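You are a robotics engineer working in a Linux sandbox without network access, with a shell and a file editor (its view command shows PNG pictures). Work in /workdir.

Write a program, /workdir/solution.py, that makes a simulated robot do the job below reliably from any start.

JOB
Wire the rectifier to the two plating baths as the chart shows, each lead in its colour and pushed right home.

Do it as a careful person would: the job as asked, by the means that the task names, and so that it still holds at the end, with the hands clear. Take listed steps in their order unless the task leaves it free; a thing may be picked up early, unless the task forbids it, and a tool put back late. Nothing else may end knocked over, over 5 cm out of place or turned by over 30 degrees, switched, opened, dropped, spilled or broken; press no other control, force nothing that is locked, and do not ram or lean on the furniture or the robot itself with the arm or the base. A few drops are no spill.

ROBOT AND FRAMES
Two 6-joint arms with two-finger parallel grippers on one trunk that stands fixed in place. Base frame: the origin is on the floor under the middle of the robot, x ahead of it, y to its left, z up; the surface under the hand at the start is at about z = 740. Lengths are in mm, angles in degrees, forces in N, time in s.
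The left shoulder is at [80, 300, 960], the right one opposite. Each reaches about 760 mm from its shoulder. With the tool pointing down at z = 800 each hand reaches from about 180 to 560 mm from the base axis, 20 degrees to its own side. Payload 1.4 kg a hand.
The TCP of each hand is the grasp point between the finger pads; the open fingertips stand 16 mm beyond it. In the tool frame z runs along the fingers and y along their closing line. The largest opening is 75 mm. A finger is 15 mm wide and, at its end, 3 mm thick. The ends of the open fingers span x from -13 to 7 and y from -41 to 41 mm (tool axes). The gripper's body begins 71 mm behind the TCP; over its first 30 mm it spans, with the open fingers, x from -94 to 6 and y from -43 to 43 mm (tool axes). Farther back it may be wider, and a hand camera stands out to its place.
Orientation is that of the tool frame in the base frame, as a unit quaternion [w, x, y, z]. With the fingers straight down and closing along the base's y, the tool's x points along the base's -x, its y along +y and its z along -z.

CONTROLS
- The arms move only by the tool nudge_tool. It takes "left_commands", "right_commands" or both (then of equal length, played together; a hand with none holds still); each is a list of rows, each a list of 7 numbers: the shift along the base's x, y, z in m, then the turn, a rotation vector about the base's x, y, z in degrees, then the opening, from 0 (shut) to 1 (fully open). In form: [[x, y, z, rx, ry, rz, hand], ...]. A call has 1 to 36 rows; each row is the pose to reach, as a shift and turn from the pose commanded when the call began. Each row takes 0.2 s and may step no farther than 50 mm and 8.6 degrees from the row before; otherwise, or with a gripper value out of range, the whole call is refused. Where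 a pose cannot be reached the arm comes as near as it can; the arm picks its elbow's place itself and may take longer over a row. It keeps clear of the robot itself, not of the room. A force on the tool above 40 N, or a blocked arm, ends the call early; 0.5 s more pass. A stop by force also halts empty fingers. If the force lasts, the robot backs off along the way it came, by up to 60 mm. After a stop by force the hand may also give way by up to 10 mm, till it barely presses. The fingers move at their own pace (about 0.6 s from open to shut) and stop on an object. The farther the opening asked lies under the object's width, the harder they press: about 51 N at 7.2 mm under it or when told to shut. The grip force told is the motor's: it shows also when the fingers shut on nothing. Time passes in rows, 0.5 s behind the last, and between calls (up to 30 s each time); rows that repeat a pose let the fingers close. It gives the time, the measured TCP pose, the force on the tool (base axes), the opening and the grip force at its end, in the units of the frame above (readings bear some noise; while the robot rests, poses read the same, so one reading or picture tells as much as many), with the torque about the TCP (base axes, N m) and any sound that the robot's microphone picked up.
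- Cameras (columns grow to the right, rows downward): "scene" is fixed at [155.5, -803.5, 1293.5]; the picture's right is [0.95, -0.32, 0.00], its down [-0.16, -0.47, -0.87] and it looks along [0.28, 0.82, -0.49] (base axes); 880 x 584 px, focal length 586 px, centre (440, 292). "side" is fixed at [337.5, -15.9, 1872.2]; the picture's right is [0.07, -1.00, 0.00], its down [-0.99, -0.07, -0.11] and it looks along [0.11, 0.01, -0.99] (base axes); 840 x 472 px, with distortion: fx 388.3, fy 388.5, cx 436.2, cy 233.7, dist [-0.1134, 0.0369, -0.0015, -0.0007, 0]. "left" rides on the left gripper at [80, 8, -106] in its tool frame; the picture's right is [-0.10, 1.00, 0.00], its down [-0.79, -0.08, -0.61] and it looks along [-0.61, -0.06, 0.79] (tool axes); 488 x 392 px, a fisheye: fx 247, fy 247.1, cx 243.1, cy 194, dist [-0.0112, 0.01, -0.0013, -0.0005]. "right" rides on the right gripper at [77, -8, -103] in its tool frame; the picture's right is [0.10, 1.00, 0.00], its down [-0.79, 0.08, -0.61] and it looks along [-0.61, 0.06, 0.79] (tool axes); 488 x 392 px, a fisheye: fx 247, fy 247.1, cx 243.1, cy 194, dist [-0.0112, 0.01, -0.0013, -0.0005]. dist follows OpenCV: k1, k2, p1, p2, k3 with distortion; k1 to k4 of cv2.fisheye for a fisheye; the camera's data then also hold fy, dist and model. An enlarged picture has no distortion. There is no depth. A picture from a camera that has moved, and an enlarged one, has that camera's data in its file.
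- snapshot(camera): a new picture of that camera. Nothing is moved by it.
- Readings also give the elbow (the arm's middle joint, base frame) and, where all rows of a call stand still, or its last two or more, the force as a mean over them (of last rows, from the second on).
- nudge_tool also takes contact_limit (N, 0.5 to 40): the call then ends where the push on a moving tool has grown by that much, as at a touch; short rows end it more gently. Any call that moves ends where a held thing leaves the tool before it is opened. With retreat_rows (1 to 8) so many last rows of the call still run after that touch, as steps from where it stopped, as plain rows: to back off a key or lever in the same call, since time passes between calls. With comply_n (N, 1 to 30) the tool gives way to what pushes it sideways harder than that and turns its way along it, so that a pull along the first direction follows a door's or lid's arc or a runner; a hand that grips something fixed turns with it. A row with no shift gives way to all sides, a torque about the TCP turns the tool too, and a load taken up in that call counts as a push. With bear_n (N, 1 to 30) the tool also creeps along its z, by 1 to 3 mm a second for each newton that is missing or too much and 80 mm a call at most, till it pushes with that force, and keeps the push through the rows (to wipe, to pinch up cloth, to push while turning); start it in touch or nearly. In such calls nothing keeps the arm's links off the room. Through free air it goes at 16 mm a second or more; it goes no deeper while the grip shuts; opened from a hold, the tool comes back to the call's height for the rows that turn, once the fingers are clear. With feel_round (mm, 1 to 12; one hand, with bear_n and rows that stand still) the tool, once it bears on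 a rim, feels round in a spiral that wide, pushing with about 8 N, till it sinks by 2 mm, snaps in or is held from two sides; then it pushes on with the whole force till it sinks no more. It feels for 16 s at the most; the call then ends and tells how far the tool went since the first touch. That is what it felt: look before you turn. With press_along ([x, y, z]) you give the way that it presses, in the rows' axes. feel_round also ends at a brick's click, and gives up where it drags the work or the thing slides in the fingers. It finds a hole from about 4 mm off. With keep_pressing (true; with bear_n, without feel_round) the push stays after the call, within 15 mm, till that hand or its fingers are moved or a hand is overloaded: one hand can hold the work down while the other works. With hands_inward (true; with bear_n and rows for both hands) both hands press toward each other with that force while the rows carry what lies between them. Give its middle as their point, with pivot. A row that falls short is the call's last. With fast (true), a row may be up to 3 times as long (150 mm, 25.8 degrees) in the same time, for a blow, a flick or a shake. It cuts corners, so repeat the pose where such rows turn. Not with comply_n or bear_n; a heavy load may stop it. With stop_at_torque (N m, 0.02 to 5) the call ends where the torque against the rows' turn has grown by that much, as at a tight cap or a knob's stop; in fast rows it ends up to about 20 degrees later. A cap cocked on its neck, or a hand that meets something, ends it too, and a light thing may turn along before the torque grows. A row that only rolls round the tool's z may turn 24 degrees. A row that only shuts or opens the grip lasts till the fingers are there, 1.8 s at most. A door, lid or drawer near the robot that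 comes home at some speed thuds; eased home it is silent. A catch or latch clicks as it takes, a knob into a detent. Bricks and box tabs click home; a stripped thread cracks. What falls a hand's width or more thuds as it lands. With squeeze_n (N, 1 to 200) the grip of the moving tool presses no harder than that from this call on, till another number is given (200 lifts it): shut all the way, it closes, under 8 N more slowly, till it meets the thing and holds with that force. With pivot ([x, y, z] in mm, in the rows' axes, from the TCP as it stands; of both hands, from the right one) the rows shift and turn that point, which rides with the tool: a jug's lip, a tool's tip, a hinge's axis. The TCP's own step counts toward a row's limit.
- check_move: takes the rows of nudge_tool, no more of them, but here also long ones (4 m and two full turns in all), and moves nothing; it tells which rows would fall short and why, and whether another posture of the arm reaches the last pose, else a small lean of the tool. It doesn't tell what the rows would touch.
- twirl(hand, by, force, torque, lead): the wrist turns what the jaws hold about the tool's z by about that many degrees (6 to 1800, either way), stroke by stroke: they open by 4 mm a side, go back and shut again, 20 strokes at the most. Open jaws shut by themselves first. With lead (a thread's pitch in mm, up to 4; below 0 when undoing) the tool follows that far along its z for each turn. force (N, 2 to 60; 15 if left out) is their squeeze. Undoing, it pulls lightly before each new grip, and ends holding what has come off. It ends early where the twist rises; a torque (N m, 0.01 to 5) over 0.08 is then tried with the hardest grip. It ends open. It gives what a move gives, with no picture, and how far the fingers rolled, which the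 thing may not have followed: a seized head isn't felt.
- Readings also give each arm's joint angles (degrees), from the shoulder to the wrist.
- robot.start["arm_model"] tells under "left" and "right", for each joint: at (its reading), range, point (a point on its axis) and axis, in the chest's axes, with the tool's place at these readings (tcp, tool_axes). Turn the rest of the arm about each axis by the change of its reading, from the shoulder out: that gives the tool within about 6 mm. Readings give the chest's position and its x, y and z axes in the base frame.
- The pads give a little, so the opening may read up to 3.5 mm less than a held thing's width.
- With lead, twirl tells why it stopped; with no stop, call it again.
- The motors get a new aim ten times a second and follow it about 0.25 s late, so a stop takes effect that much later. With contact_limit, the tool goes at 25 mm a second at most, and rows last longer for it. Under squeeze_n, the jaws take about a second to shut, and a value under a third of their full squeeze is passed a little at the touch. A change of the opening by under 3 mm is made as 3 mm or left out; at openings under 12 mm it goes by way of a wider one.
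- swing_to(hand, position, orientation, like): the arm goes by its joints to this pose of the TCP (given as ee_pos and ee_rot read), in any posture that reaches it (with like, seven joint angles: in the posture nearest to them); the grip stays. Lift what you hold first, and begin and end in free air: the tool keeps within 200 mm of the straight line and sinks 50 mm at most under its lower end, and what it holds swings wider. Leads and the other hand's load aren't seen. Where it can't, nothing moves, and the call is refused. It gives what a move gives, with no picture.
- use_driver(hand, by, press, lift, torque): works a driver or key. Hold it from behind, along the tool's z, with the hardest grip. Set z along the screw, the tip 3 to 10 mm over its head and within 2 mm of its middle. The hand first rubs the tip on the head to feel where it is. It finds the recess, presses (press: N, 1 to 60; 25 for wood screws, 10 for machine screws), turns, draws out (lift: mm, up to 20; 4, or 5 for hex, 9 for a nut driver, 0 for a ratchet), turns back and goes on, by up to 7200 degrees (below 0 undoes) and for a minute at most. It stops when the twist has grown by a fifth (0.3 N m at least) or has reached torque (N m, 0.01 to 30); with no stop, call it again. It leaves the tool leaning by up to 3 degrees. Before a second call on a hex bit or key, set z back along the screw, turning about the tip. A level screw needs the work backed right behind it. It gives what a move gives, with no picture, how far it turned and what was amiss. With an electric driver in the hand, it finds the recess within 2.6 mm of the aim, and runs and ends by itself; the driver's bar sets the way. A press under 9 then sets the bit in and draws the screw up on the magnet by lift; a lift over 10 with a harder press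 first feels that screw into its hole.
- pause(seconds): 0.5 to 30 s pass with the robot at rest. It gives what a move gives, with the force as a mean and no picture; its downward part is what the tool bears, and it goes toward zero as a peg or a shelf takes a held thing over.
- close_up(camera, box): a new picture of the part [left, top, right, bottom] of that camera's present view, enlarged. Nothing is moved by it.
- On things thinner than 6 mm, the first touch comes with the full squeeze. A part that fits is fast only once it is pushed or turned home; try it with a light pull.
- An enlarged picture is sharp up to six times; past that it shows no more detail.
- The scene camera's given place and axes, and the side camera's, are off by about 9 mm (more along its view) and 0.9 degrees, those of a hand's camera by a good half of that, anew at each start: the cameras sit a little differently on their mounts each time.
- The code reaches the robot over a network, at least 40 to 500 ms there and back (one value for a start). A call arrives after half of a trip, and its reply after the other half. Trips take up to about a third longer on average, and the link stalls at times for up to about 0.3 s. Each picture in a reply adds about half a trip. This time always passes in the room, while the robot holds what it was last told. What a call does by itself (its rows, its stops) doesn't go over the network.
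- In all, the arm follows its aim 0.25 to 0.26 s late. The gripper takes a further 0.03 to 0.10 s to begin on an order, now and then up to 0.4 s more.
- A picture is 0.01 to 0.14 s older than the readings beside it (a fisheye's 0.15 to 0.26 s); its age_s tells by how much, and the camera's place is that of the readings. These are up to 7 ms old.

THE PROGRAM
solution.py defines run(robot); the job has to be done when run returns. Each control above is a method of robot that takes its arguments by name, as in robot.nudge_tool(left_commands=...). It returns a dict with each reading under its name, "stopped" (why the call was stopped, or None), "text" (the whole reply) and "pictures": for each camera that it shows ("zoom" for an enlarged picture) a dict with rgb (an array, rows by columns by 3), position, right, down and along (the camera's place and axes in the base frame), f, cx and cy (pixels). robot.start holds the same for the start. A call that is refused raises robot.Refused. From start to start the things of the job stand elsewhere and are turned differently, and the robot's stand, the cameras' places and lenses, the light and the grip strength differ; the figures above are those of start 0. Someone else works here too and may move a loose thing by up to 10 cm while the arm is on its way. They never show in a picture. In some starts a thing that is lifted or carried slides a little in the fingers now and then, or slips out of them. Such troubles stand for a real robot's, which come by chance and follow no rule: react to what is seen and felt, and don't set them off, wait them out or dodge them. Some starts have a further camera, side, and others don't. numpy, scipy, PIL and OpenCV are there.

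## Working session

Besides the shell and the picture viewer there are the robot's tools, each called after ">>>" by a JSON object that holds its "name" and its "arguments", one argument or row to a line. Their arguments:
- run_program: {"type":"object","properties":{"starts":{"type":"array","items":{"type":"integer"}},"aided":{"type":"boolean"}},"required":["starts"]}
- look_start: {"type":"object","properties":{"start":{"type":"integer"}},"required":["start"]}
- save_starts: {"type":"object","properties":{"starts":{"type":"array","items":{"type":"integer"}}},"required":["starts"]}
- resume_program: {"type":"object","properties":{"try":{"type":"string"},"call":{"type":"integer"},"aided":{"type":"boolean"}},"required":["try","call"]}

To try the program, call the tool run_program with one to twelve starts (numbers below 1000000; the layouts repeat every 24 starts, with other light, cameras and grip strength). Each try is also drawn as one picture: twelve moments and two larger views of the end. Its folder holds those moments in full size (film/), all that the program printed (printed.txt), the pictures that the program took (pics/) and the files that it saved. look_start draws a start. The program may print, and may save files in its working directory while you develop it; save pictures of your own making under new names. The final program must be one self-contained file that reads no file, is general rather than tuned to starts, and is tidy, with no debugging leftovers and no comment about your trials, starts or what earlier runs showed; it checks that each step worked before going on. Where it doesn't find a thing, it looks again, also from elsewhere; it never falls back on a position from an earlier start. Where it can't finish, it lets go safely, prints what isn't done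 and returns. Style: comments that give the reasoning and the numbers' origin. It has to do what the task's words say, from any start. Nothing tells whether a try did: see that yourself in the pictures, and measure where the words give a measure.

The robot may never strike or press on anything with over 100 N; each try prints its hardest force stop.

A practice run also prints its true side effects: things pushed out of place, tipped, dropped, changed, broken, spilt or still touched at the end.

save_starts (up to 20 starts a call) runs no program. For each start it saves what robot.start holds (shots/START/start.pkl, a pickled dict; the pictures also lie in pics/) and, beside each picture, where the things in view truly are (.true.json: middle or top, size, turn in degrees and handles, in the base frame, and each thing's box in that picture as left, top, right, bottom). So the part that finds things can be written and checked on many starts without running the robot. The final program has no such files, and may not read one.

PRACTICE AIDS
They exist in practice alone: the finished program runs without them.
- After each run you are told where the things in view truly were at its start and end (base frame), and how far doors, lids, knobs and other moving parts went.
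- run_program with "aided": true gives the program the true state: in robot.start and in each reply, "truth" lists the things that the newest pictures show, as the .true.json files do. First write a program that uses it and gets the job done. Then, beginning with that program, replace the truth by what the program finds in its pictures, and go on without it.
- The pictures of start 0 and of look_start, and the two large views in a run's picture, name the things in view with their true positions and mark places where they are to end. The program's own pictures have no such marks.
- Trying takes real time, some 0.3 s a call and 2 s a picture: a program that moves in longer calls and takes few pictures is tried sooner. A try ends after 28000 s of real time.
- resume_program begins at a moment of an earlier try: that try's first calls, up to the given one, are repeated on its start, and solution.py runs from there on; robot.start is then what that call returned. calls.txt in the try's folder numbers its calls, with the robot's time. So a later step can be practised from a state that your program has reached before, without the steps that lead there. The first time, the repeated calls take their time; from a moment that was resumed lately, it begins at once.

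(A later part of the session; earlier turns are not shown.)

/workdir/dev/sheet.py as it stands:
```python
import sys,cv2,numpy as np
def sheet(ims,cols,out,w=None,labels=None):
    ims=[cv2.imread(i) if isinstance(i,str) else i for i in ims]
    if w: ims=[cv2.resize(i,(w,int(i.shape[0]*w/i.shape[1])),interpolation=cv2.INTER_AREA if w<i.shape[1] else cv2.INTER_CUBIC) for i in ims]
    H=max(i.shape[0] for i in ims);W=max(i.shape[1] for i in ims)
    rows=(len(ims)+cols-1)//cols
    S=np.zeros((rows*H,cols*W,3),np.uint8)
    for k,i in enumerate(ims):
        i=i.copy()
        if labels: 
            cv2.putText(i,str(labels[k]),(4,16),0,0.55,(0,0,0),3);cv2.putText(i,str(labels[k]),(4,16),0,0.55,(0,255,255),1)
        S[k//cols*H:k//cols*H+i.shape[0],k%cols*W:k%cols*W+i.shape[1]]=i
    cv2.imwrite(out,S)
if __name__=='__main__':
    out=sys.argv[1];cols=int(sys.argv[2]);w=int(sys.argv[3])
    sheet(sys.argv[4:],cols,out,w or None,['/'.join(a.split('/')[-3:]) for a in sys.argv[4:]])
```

View /workdir/v/side0.png

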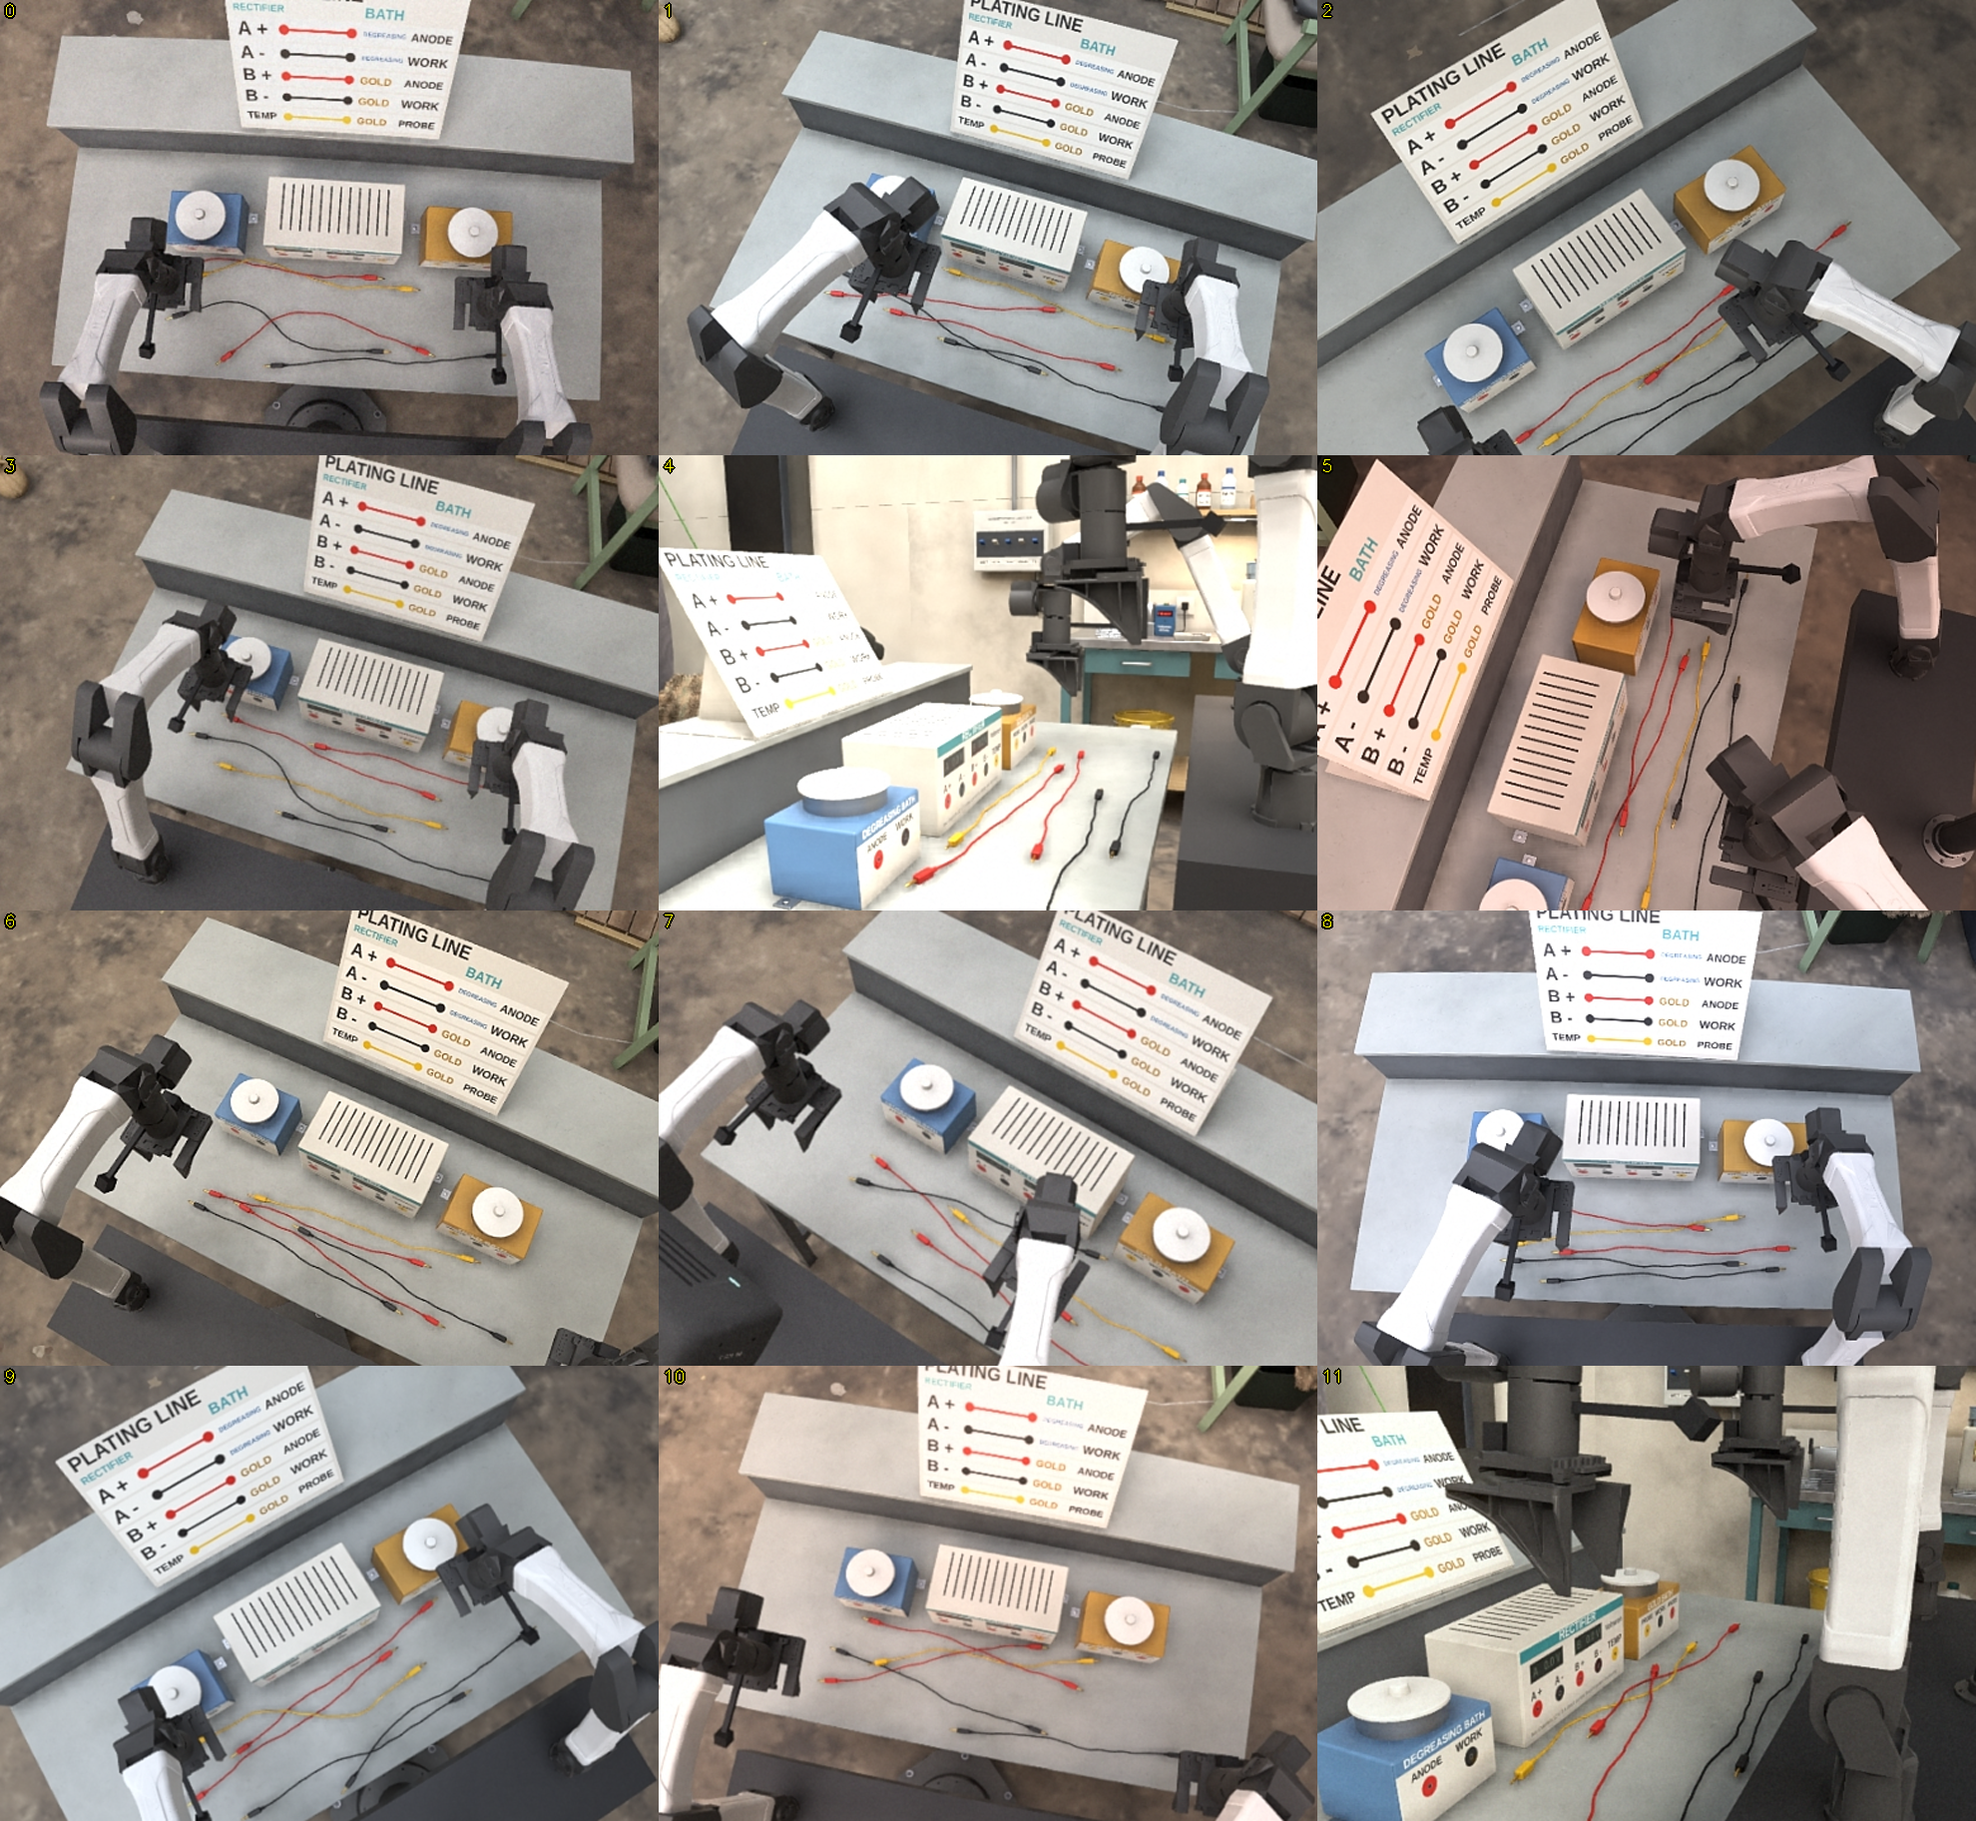

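View /workdir/v/side1.png

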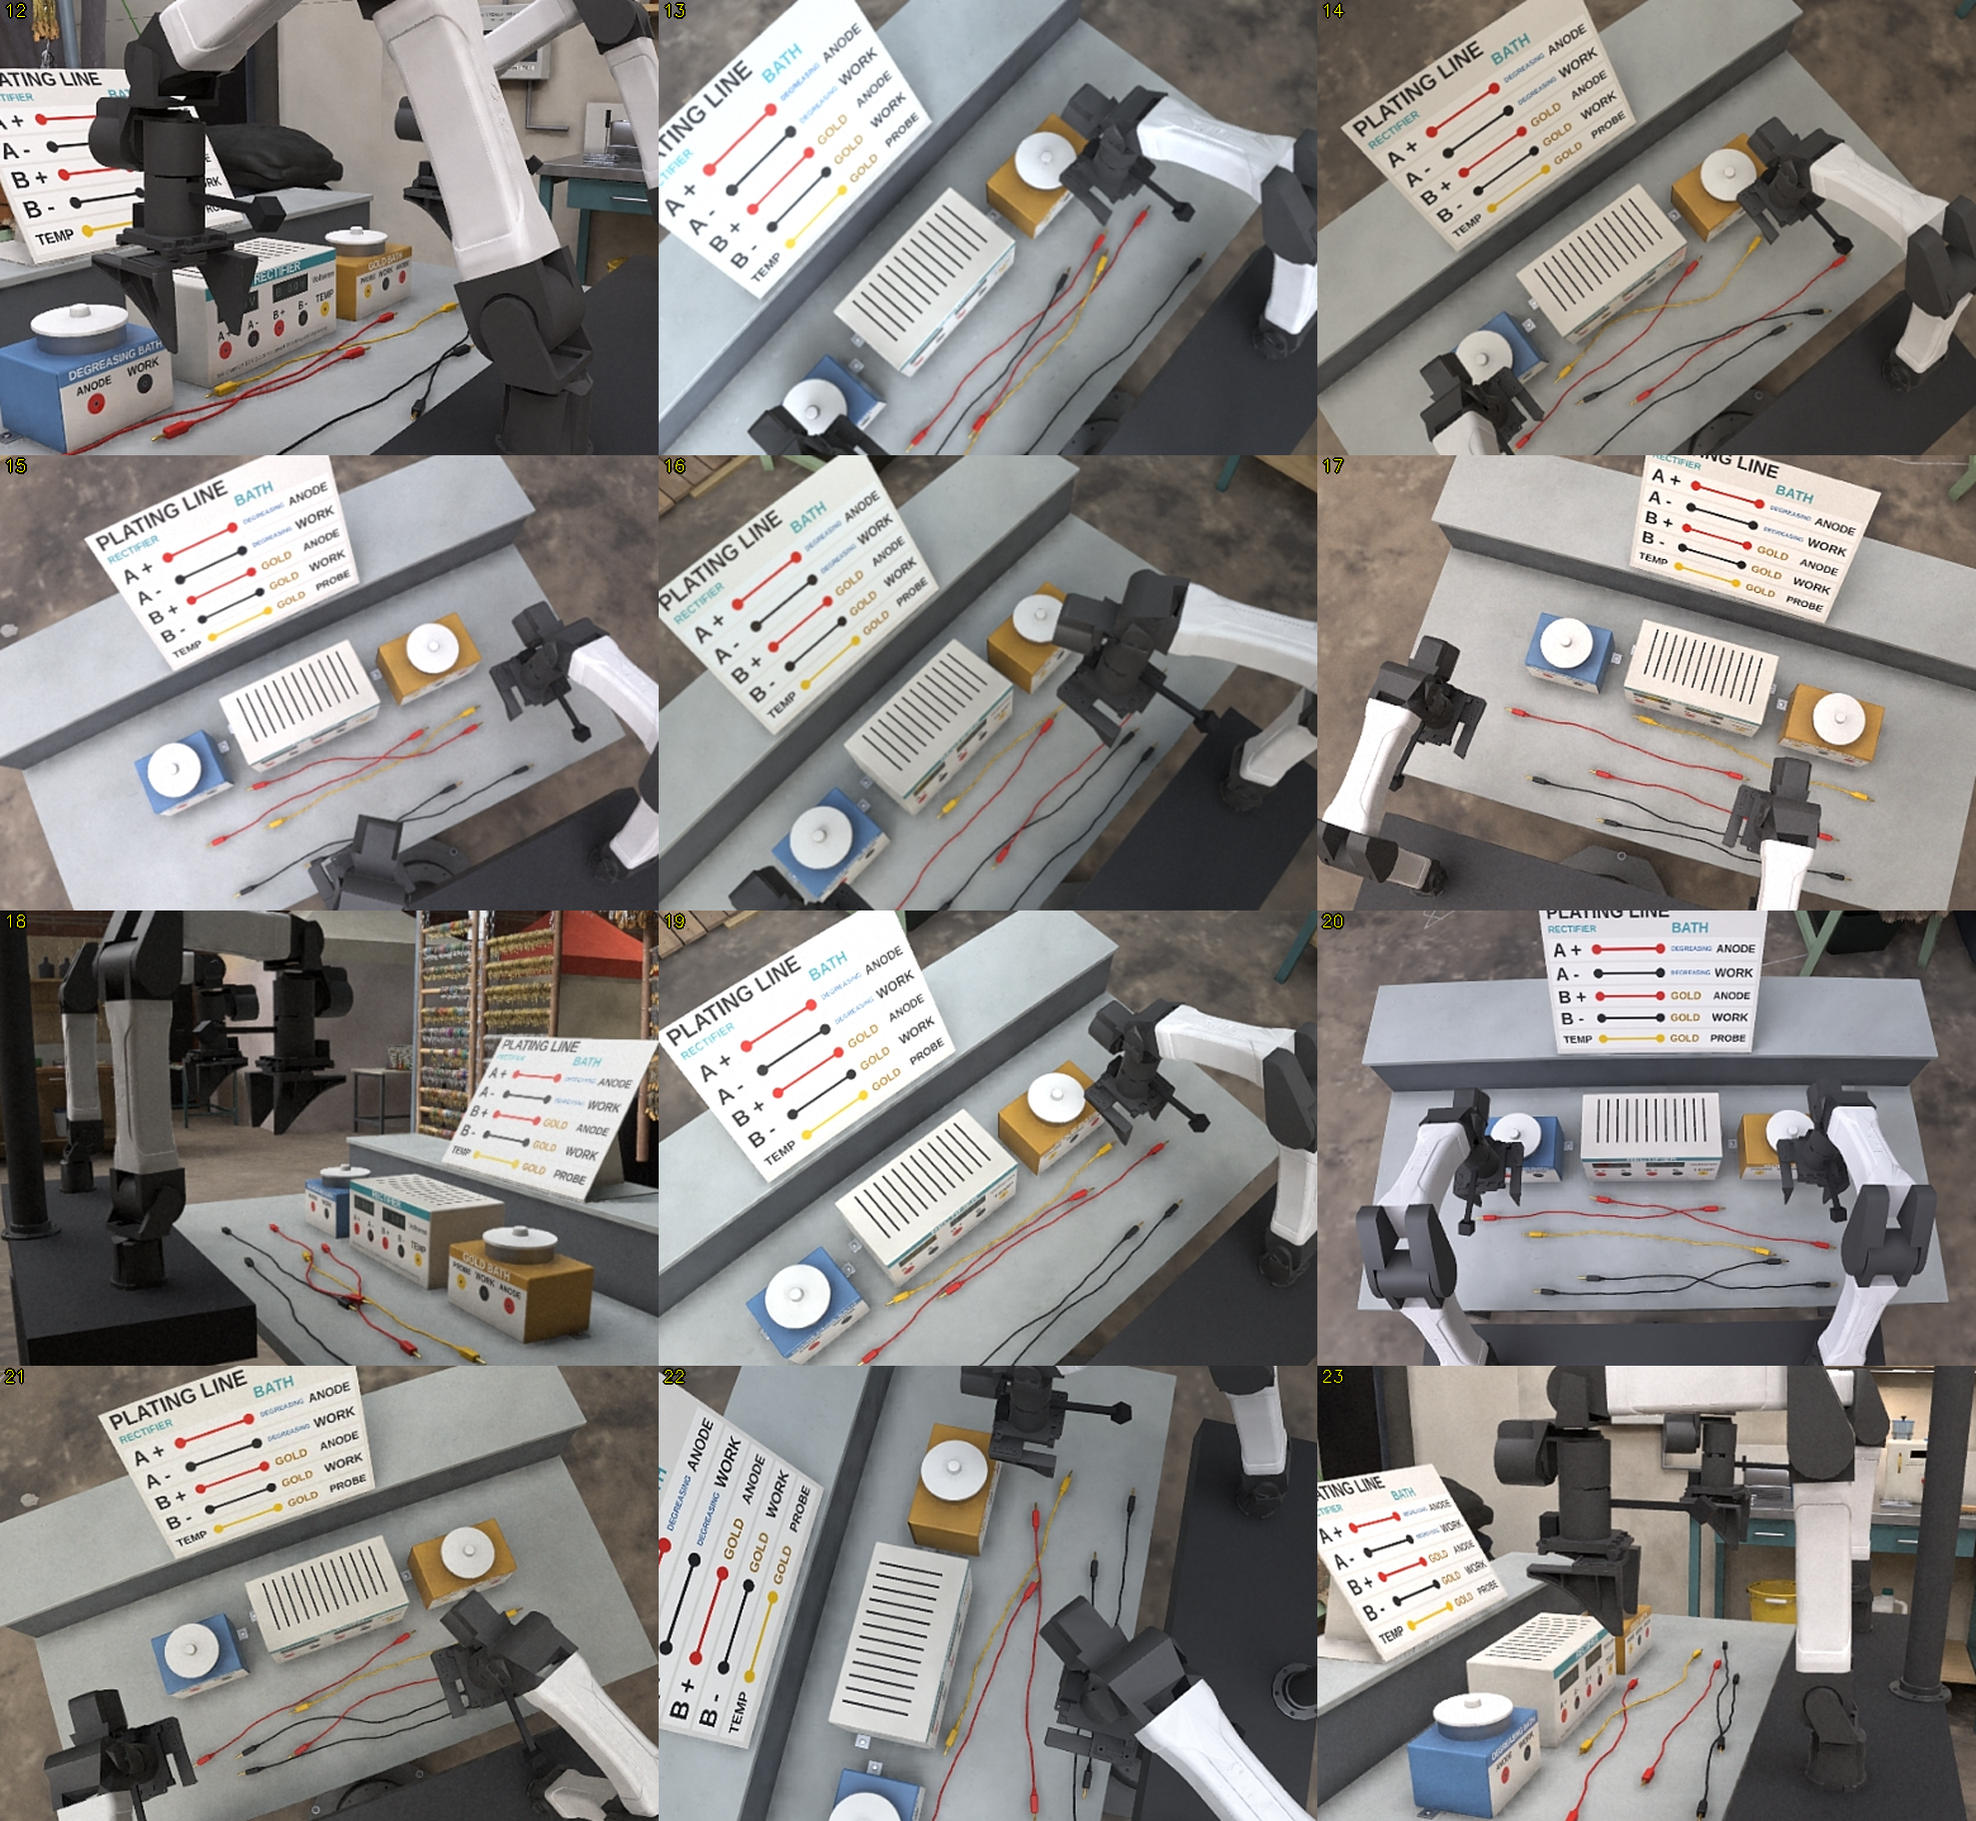

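View /workdir/v/scene0.png

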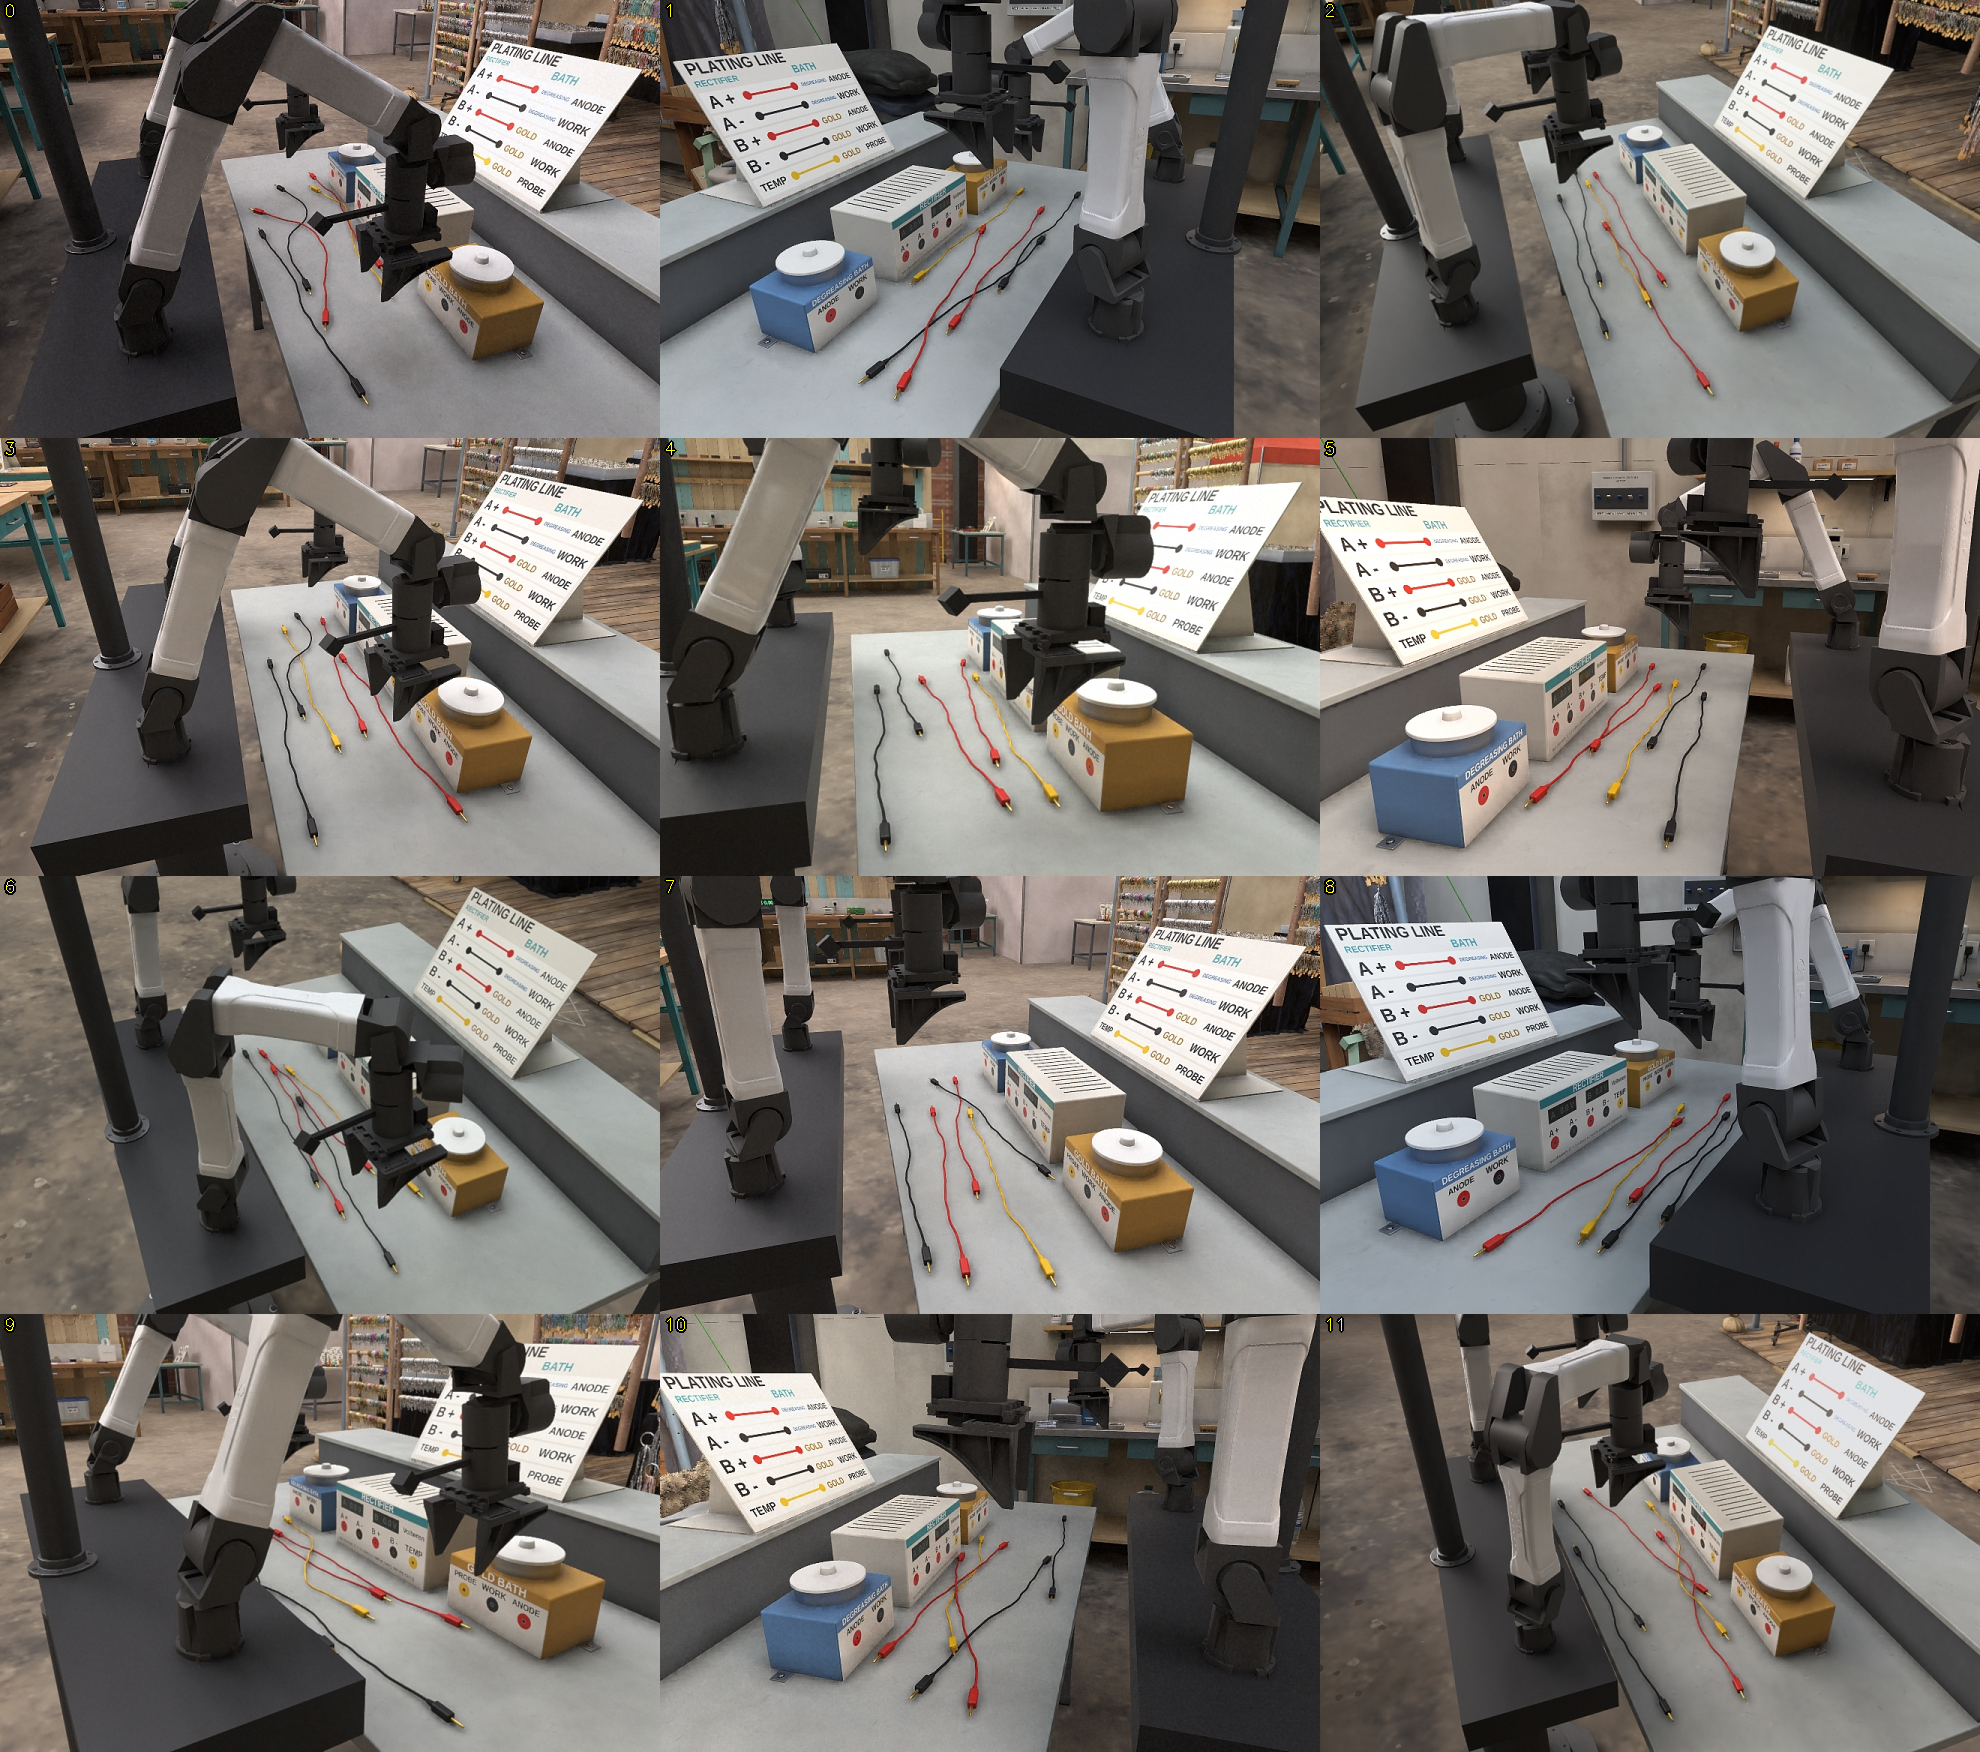

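```bash
cd /workdir && python3 - <<'E'
import pickle,json,glob,numpy as np
for i in range(40):
    d=pickle.load(open(f'shots/{i}/start.pkl','rb'))
    th={}
    for f in glob.glob(f'shots/{i}/pics/*.true.json'):
        for t in json.load(open(f))['things']:
            th[(t['name'],tuple(t['centre']))]=t
    P=np.array([k[1] for k in th if 'plug' in k[0]])
    names=set(k[0] for k in th)-{'red plug','black plug','yellow plug','red lead','black lead','yellow lead'}
    pl=d['pictures']['left']
    print(i,len(P),P.min(0),P.max(0),names or '',d['left_ee_pos'],d['right_ee_pos'],d['chest position'][2],d['arm_model']['left']['point'][0],pl['f'],pl['rgb'].shape[:2],pl.get('model'),d['pictures']['scene']['rgb'].shape[:2])
E
```

```text
0 10 [ 289. -387.  746.] [505. 406. 746.]  [397.6, 301.2, 884.5] [396.4, -303.1, 884.1] 959.9 [60.0, 300.0, -40.9] 247.0 (392, 488) fisheye (584, 880)
1 10 [ 294. -383.  746.] [461. 411. 746.]  [278.7, 185.6, 1033.2] [396.9, -299.8, 883.7] 960.2 [60.0, 300.0, -40.9] 247.0 (392, 488) fisheye (584, 880)
2 10 [ 300. -513.  746.] [457. 303. 746.]  [306.2, 299.5, 1032.6] [281.1, -181.7, 1033.0] 960.1 [60.0, 300.0, -40.9] 247.0 (392, 488) fisheye (584, 880)
3 10 [ 250. -419.  746.] [473. 362. 746.]  [399.3, 299.4, 885.2] [392.5, -301.3, 884.8] 960.1 [60.0, 300.0, -40.9] 247.0 (392, 488) fisheye (584, 880)
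4 10 [ 231. -333.  746.] [462. 453. 746.]  [234.8, 142.7, 1033.6] [397.4, -303.4, 883.9] 959.9 [60.0, 300.0, -40.9] 247.0 (392, 488) fisheye (584, 880)
5 10 [ 316. -460.  746.] [510. 280. 746.]  [242.9, 122.5, 1033.9] [397.0, -301.0, 883.9] 960.0 [60.0, 300.0, -40.9] 247.0 (392, 488) fisheye (584, 880)
6 10 [ 285. -432.  746.] [460. 319. 746.]  [306.6, 300.1, 1031.8] [252.5, -466.9, 1031.2] 959.9 [60.0, 300.0, -40.9] 247.0 (392, 488) fisheye (584, 880)
7 10 [ 273. -450.  746.] [521. 264. 746.]  [305.3, 299.9, 1032.8] [274.1, -188.6, 1033.2] 960.0 [60.0, 300.0, -40.9] 247.0 (392, 488) fisheye (584, 880)
8 10 [ 244. -305.  746.] [422. 393. 746.]  [286.2, 180.6, 1033.7] [397.8, -300.0, 883.7] 960.0 [60.0, 300.0, -40.9] 247.0 (392, 488) fisheye (584, 880)
9 10 [ 222. -408.  746.] [459. 378. 746.]  [398.1, 301.3, 890.7] [398.1, -304.0, 889.0] 960.0 [60.0, 300.0, -40.9] 247.0 (392, 488) fisheye (584, 880)
10 10 [ 299. -528.  746.] [527. 308. 749.]  [305.5, 300.5, 1030.7] [234.5, -490.4, 1030.4] 959.9 [60.0, 300.0, -40.9] 247.0 (392, 488) fisheye (584, 880)
11 10 [ 225. -432.  746.] [458. 324. 746.]  [305.4, 300.1, 1032.7] [236.4, -139.9, 1034.0] 959.9 [60.0, 300.0, -40.9] 247.0 (392, 488) fisheye (584, 880)
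12 10 [ 287. -427.  746.] [547. 425. 746.]  [392.1, 297.9, 892.3] [392.3, -303.4, 883.9] 959.9 [60.0, 300.0, -40.9] 247.0 (392, 488) fisheye (584, 880)
13 10 [ 226. -375.  746.] [405. 323. 748.]  [400.1, 303.4, 884.1] [397.5, -303.1, 884.1] 959.9 [60.0, 300.0, -40.9] 247.0 (392, 488) fisheye (584, 880)
14 10 [ 233. -402.  746.] [468. 346. 746.]  [398.1, 301.0, 884.4] [395.6, -303.5, 884.0] 960.2 [60.0, 300.0, -40.9] 247.0 (392, 488) fisheye (584, 880)
15 10 [ 290. -286.  746.] [515. 392. 746.]  [234.8, 142.9, 1033.5] [398.0, -301.8, 884.0] 960.2 [60.0, 300.0, -40.9] 247.0 (392, 488) fisheye (584, 880)
16 10 [ 229. -465.  746.] [452. 279. 746.]  [304.6, 302.1, 1032.4] [272.1, -191.8, 1033.2] 959.9 [60.0, 300.0, -40.9] 247.0 (392, 488) fisheye (584, 880)
17 10 [ 275. -509.  746.] [512. 269. 746.]  [306.7, 300.4, 1033.3] [283.9, -273.1, 1033.9] 960.1 [60.0, 300.0, -40.9] 247.0 (392, 488) fisheye (584, 880)
18 10 [ 291. -447.  746.] [486. 297. 750.]  [301.6, 302.7, 1032.0] [268.4, -197.3, 1033.3] 960.0 [60.0, 300.0, -40.9] 247.0 (392, 488) fisheye (584, 880)
19 10 [ 243. -379.  746.] [472. 313. 746.]  [243.8, 477.7, 1033.4] [397.1, -303.1, 883.8] 960.1 [60.0, 300.0, -40.9] 247.0 (392, 488) fisheye (584, 880)
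20 10 [ 239. -376.  746.] [445. 368. 746.]  [398.1, 303.3, 883.9] [397.2, -302.2, 881.5] 959.9 [60.0, 300.0, -40.9] 247.0 (392, 488) fisheye (584, 880)
21 10 [ 260. -424.  746.] [450. 310. 746.]  [306.0, 298.9, 1032.9] [263.8, -203.3, 1034.1] 959.8 [60.0, 300.0, -40.9] 247.0 (392, 488) fisheye (584, 880)
22 10 [ 233. -321.  746.] [481. 384. 746.]  [241.3, 128.3, 1033.5] [397.5, -299.6, 883.7] 959.9 [60.0, 300.0, -40.9] 247.0 (392, 488) fisheye (584, 880)
23 10 [ 229. -478.  746.] [457. 296. 746.]  [307.0, 297.2, 1032.6] [263.3, -204.9, 1034.0] 960.1 [60.0, 300.0, -40.9] 247.0 (392, 488) fisheye (584, 880)
24 10 [ 289. -387.  746.] [505. 406. 746.]  [306.3, 300.4, 1033.2] [242.6, -122.7, 1033.6] 959.9 [60.0, 300.0, -40.9] 247.0 (392, 488) fisheye (584, 880)
25 10 [ 294. -383.  746.] [461. 411. 746.]  [235.1, 136.8, 1033.8] [397.3, -300.7, 884.1] 960.0 [60.0, 300.0, -40.9] 247.0 (392, 488) fisheye (584, 880)
26 10 [ 300. -513.  746.] [457. 303. 746.]  [397.8, 301.7, 884.3] [229.9, -487.2, 1033.5] 959.9 [60.0, 300.0, -40.9] 247.0 (392, 488) fisheye (584, 880)
27 10 [ 250. -419.  746.] [473. 362. 746.]  [399.2, 303.6, 886.3] [393.1, -300.4, 884.9] 960.0 [60.0, 300.0, -40.9] 247.0 (392, 488) fisheye (584, 880)
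28 10 [ 231. -333.  746.] [462. 453. 746.]  [242.3, 124.6, 1033.5] [397.8, -303.1, 884.0] 960.2 [60.0, 300.0, -40.9] 247.0 (392, 488) fisheye (584, 880)
29 10 [ 316. -460.  746.] [510. 280. 746.]  [397.3, 300.5, 884.1] [397.3, -300.7, 883.8] 960.1 [60.0, 300.0, -40.9] 247.0 (392, 488) fisheye (584, 880)
30 10 [ 285. -432.  746.] [460. 319. 746.]  [245.3, 119.1, 1033.7] [392.6, -300.1, 884.6] 959.8 [60.0, 300.0, -40.9] 247.0 (392, 488) fisheye (584, 880)
31 10 [ 273. -450.  746.] [521. 264. 746.]  [396.4, 299.4, 884.1] [247.0, -123.9, 1037.3] 960.1 [60.0, 300.0, -40.9] 247.0 (392, 488) fisheye (584, 880)
32 10 [ 244. -305.  746.] [422. 393. 746.]  [282.9, 181.4, 1033.9] [397.7, -302.6, 883.9] 960.0 [60.0, 300.0, -40.9] 247.0 (392, 488) fisheye (584, 880)
33 10 [ 222. -408.  746.] [458. 378. 746.]  [398.2, 297.5, 884.4] [241.1, -123.2, 1034.7] 960.1 [60.0, 300.0, -40.9] 247.0 (392, 488) fisheye (584, 880)
34 10 [ 299. -528.  746.] [527. 308. 749.]  [304.6, 301.4, 1030.4] [234.1, -490.0, 1030.4] 960.0 [60.0, 300.0, -40.9] 247.0 (392, 488) fisheye (584, 880)
35 10 [ 225. -432.  746.] [458. 324. 746.]  [393.4, 300.3, 888.4] [399.0, -301.1, 883.6] 959.9 [60.0, 300.0, -40.9] 247.0 (392, 488) fisheye (584, 880)
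36 10 [ 287. -427.  746.] [547. 425. 746.]  [392.5, 300.2, 892.3] [392.3, -303.3, 883.8] 960.2 [60.0, 300.0, -40.9] 247.0 (392, 488) fisheye (584, 880)
37 10 [ 226. -375.  746.] [405. 323. 748.]  [400.3, 300.8, 884.5] [397.7, -303.2, 883.9] 960.1 [60.0, 300.0, -40.9] 247.0 (392, 488) fisheye (584, 880)
38 10 [ 233. -402.  746.] [468. 346. 746.]  [306.4, 302.7, 1033.0] [251.5, -467.3, 1032.6] 960.0 [60.0, 300.0, -40.9] 247.0 (392, 488) fisheye (584, 880)
39 10 [ 290. -286.  746.] [515. 392. 746.]  [231.8, 143.1, 1033.6] [398.0, -300.6, 884.0] 960.0 [60.0, 300.0, -40.9] 247.0 (392, 488) fisheye (584, 880)
```

```bash
cd /workdir && python3 dev/sheet.py v/a.png 2 800 shots/0/pics/000_left.png shots/0/pics/000_right.png shots/5/pics/000_left.png shots/7/pics/000_right.png
```

```text
(no output)
```

View /workdir/v/a.png

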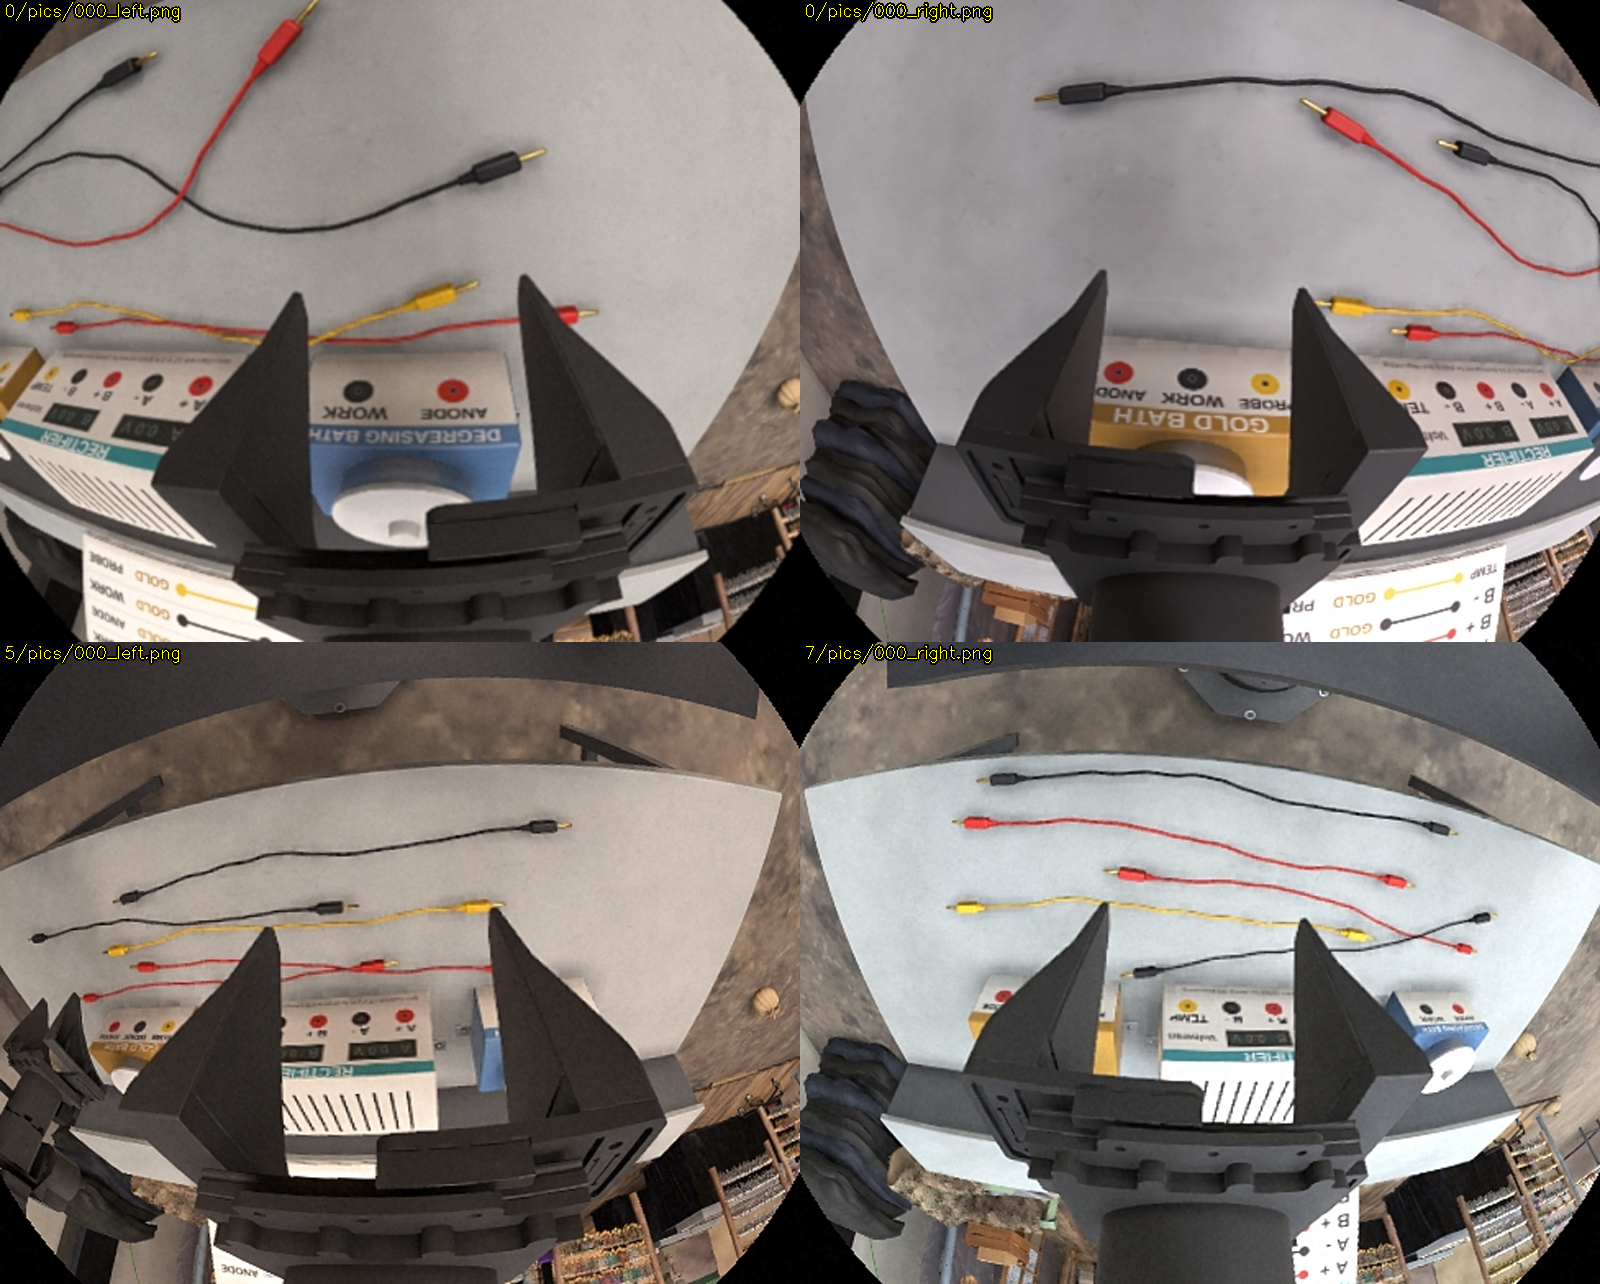

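```bash
cd /workdir && cat > solution.py <<'E'
import os,time,pickle,numpy as np
def run(robot):
    print(os.getcwd(), os.listdir('.')[:20], os.path.exists('/workdir/dev/sheet.py'))
    print([k for k in robot.start], str(robot.start.get('truth'))[:600])
    log=[]
    def call(name,**k):
        t=time.time(); r=getattr(robot,name)(**k); t1=time.time()
        print(name,'wall %.1f'%(t1-t),'t',r.get('t'),list(r.get('pictures',{})),type(r.get('pictures')),r.get('left_ee_pos'),r.get('right_ee_pos'),r['stopped'])
        log.append((name,k,r)); return r
    n=4
    r=call('nudge_tool',left_commands=[[-0.06*i/n,-0.1*i/n,0.1*i/n,0,0,0,1] for i in range(1,n+1)],right_commands=[[-0.06*i/n,0.1*i/n,0.1*i/n,0,0,0,1] for i in range(1,n+1)])
    print(r['text']); print(list(r))
    r=call('snapshot',camera='left'); print(r['text'])
    r=call('close_up',camera='left',box=[143,114,343,274]); print(r['text']); print({k:(v if k!='rgb' else v.shape) for k,v in r['pictures']['zoom'].items()})
    r=call('close_up',camera='left',box=[40,180,120,240]); print({k:(v if k!='rgb' else v.shape) for k,v in r['pictures']['zoom'].items()})
    r=call('close_up',camera='left',box=[220,180,260,240]); print({k:(v if k!='rgb' else v.shape) for k,v in r['pictures']['zoom'].items()})
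    r=call('close_up',camera='left',box=[0,0,488,392]); print({k:(v if k!='rgb' else v.shape) for k,v in r['pictures']['zoom'].items()})
    r=call('close_up',camera='scene',box=[440,480,520,560]); print({k:(v if k!='rgb' else v.shape) for k,v in r['pictures']['zoom'].items()})
    r=call('close_up',camera='scene',box=[300,50,600,300]); print({k:(v if k!='rgb' else v.shape) for k,v in r['pictures']['zoom'].items()})
    r=call('pause',seconds=5); print(r['text'])
    r=call('check_move',left_commands=[[0.5,0,0,0,0,0,1]]); print(r['text'])
    r=call('nudge_tool',left_commands=[[0,0,0,0,0,0,0.2]]*2)
    try: pickle.dump(log,open('log.pkl','wb'))
    except Exception as e: print(e)
E
```

```text
(no output)
```

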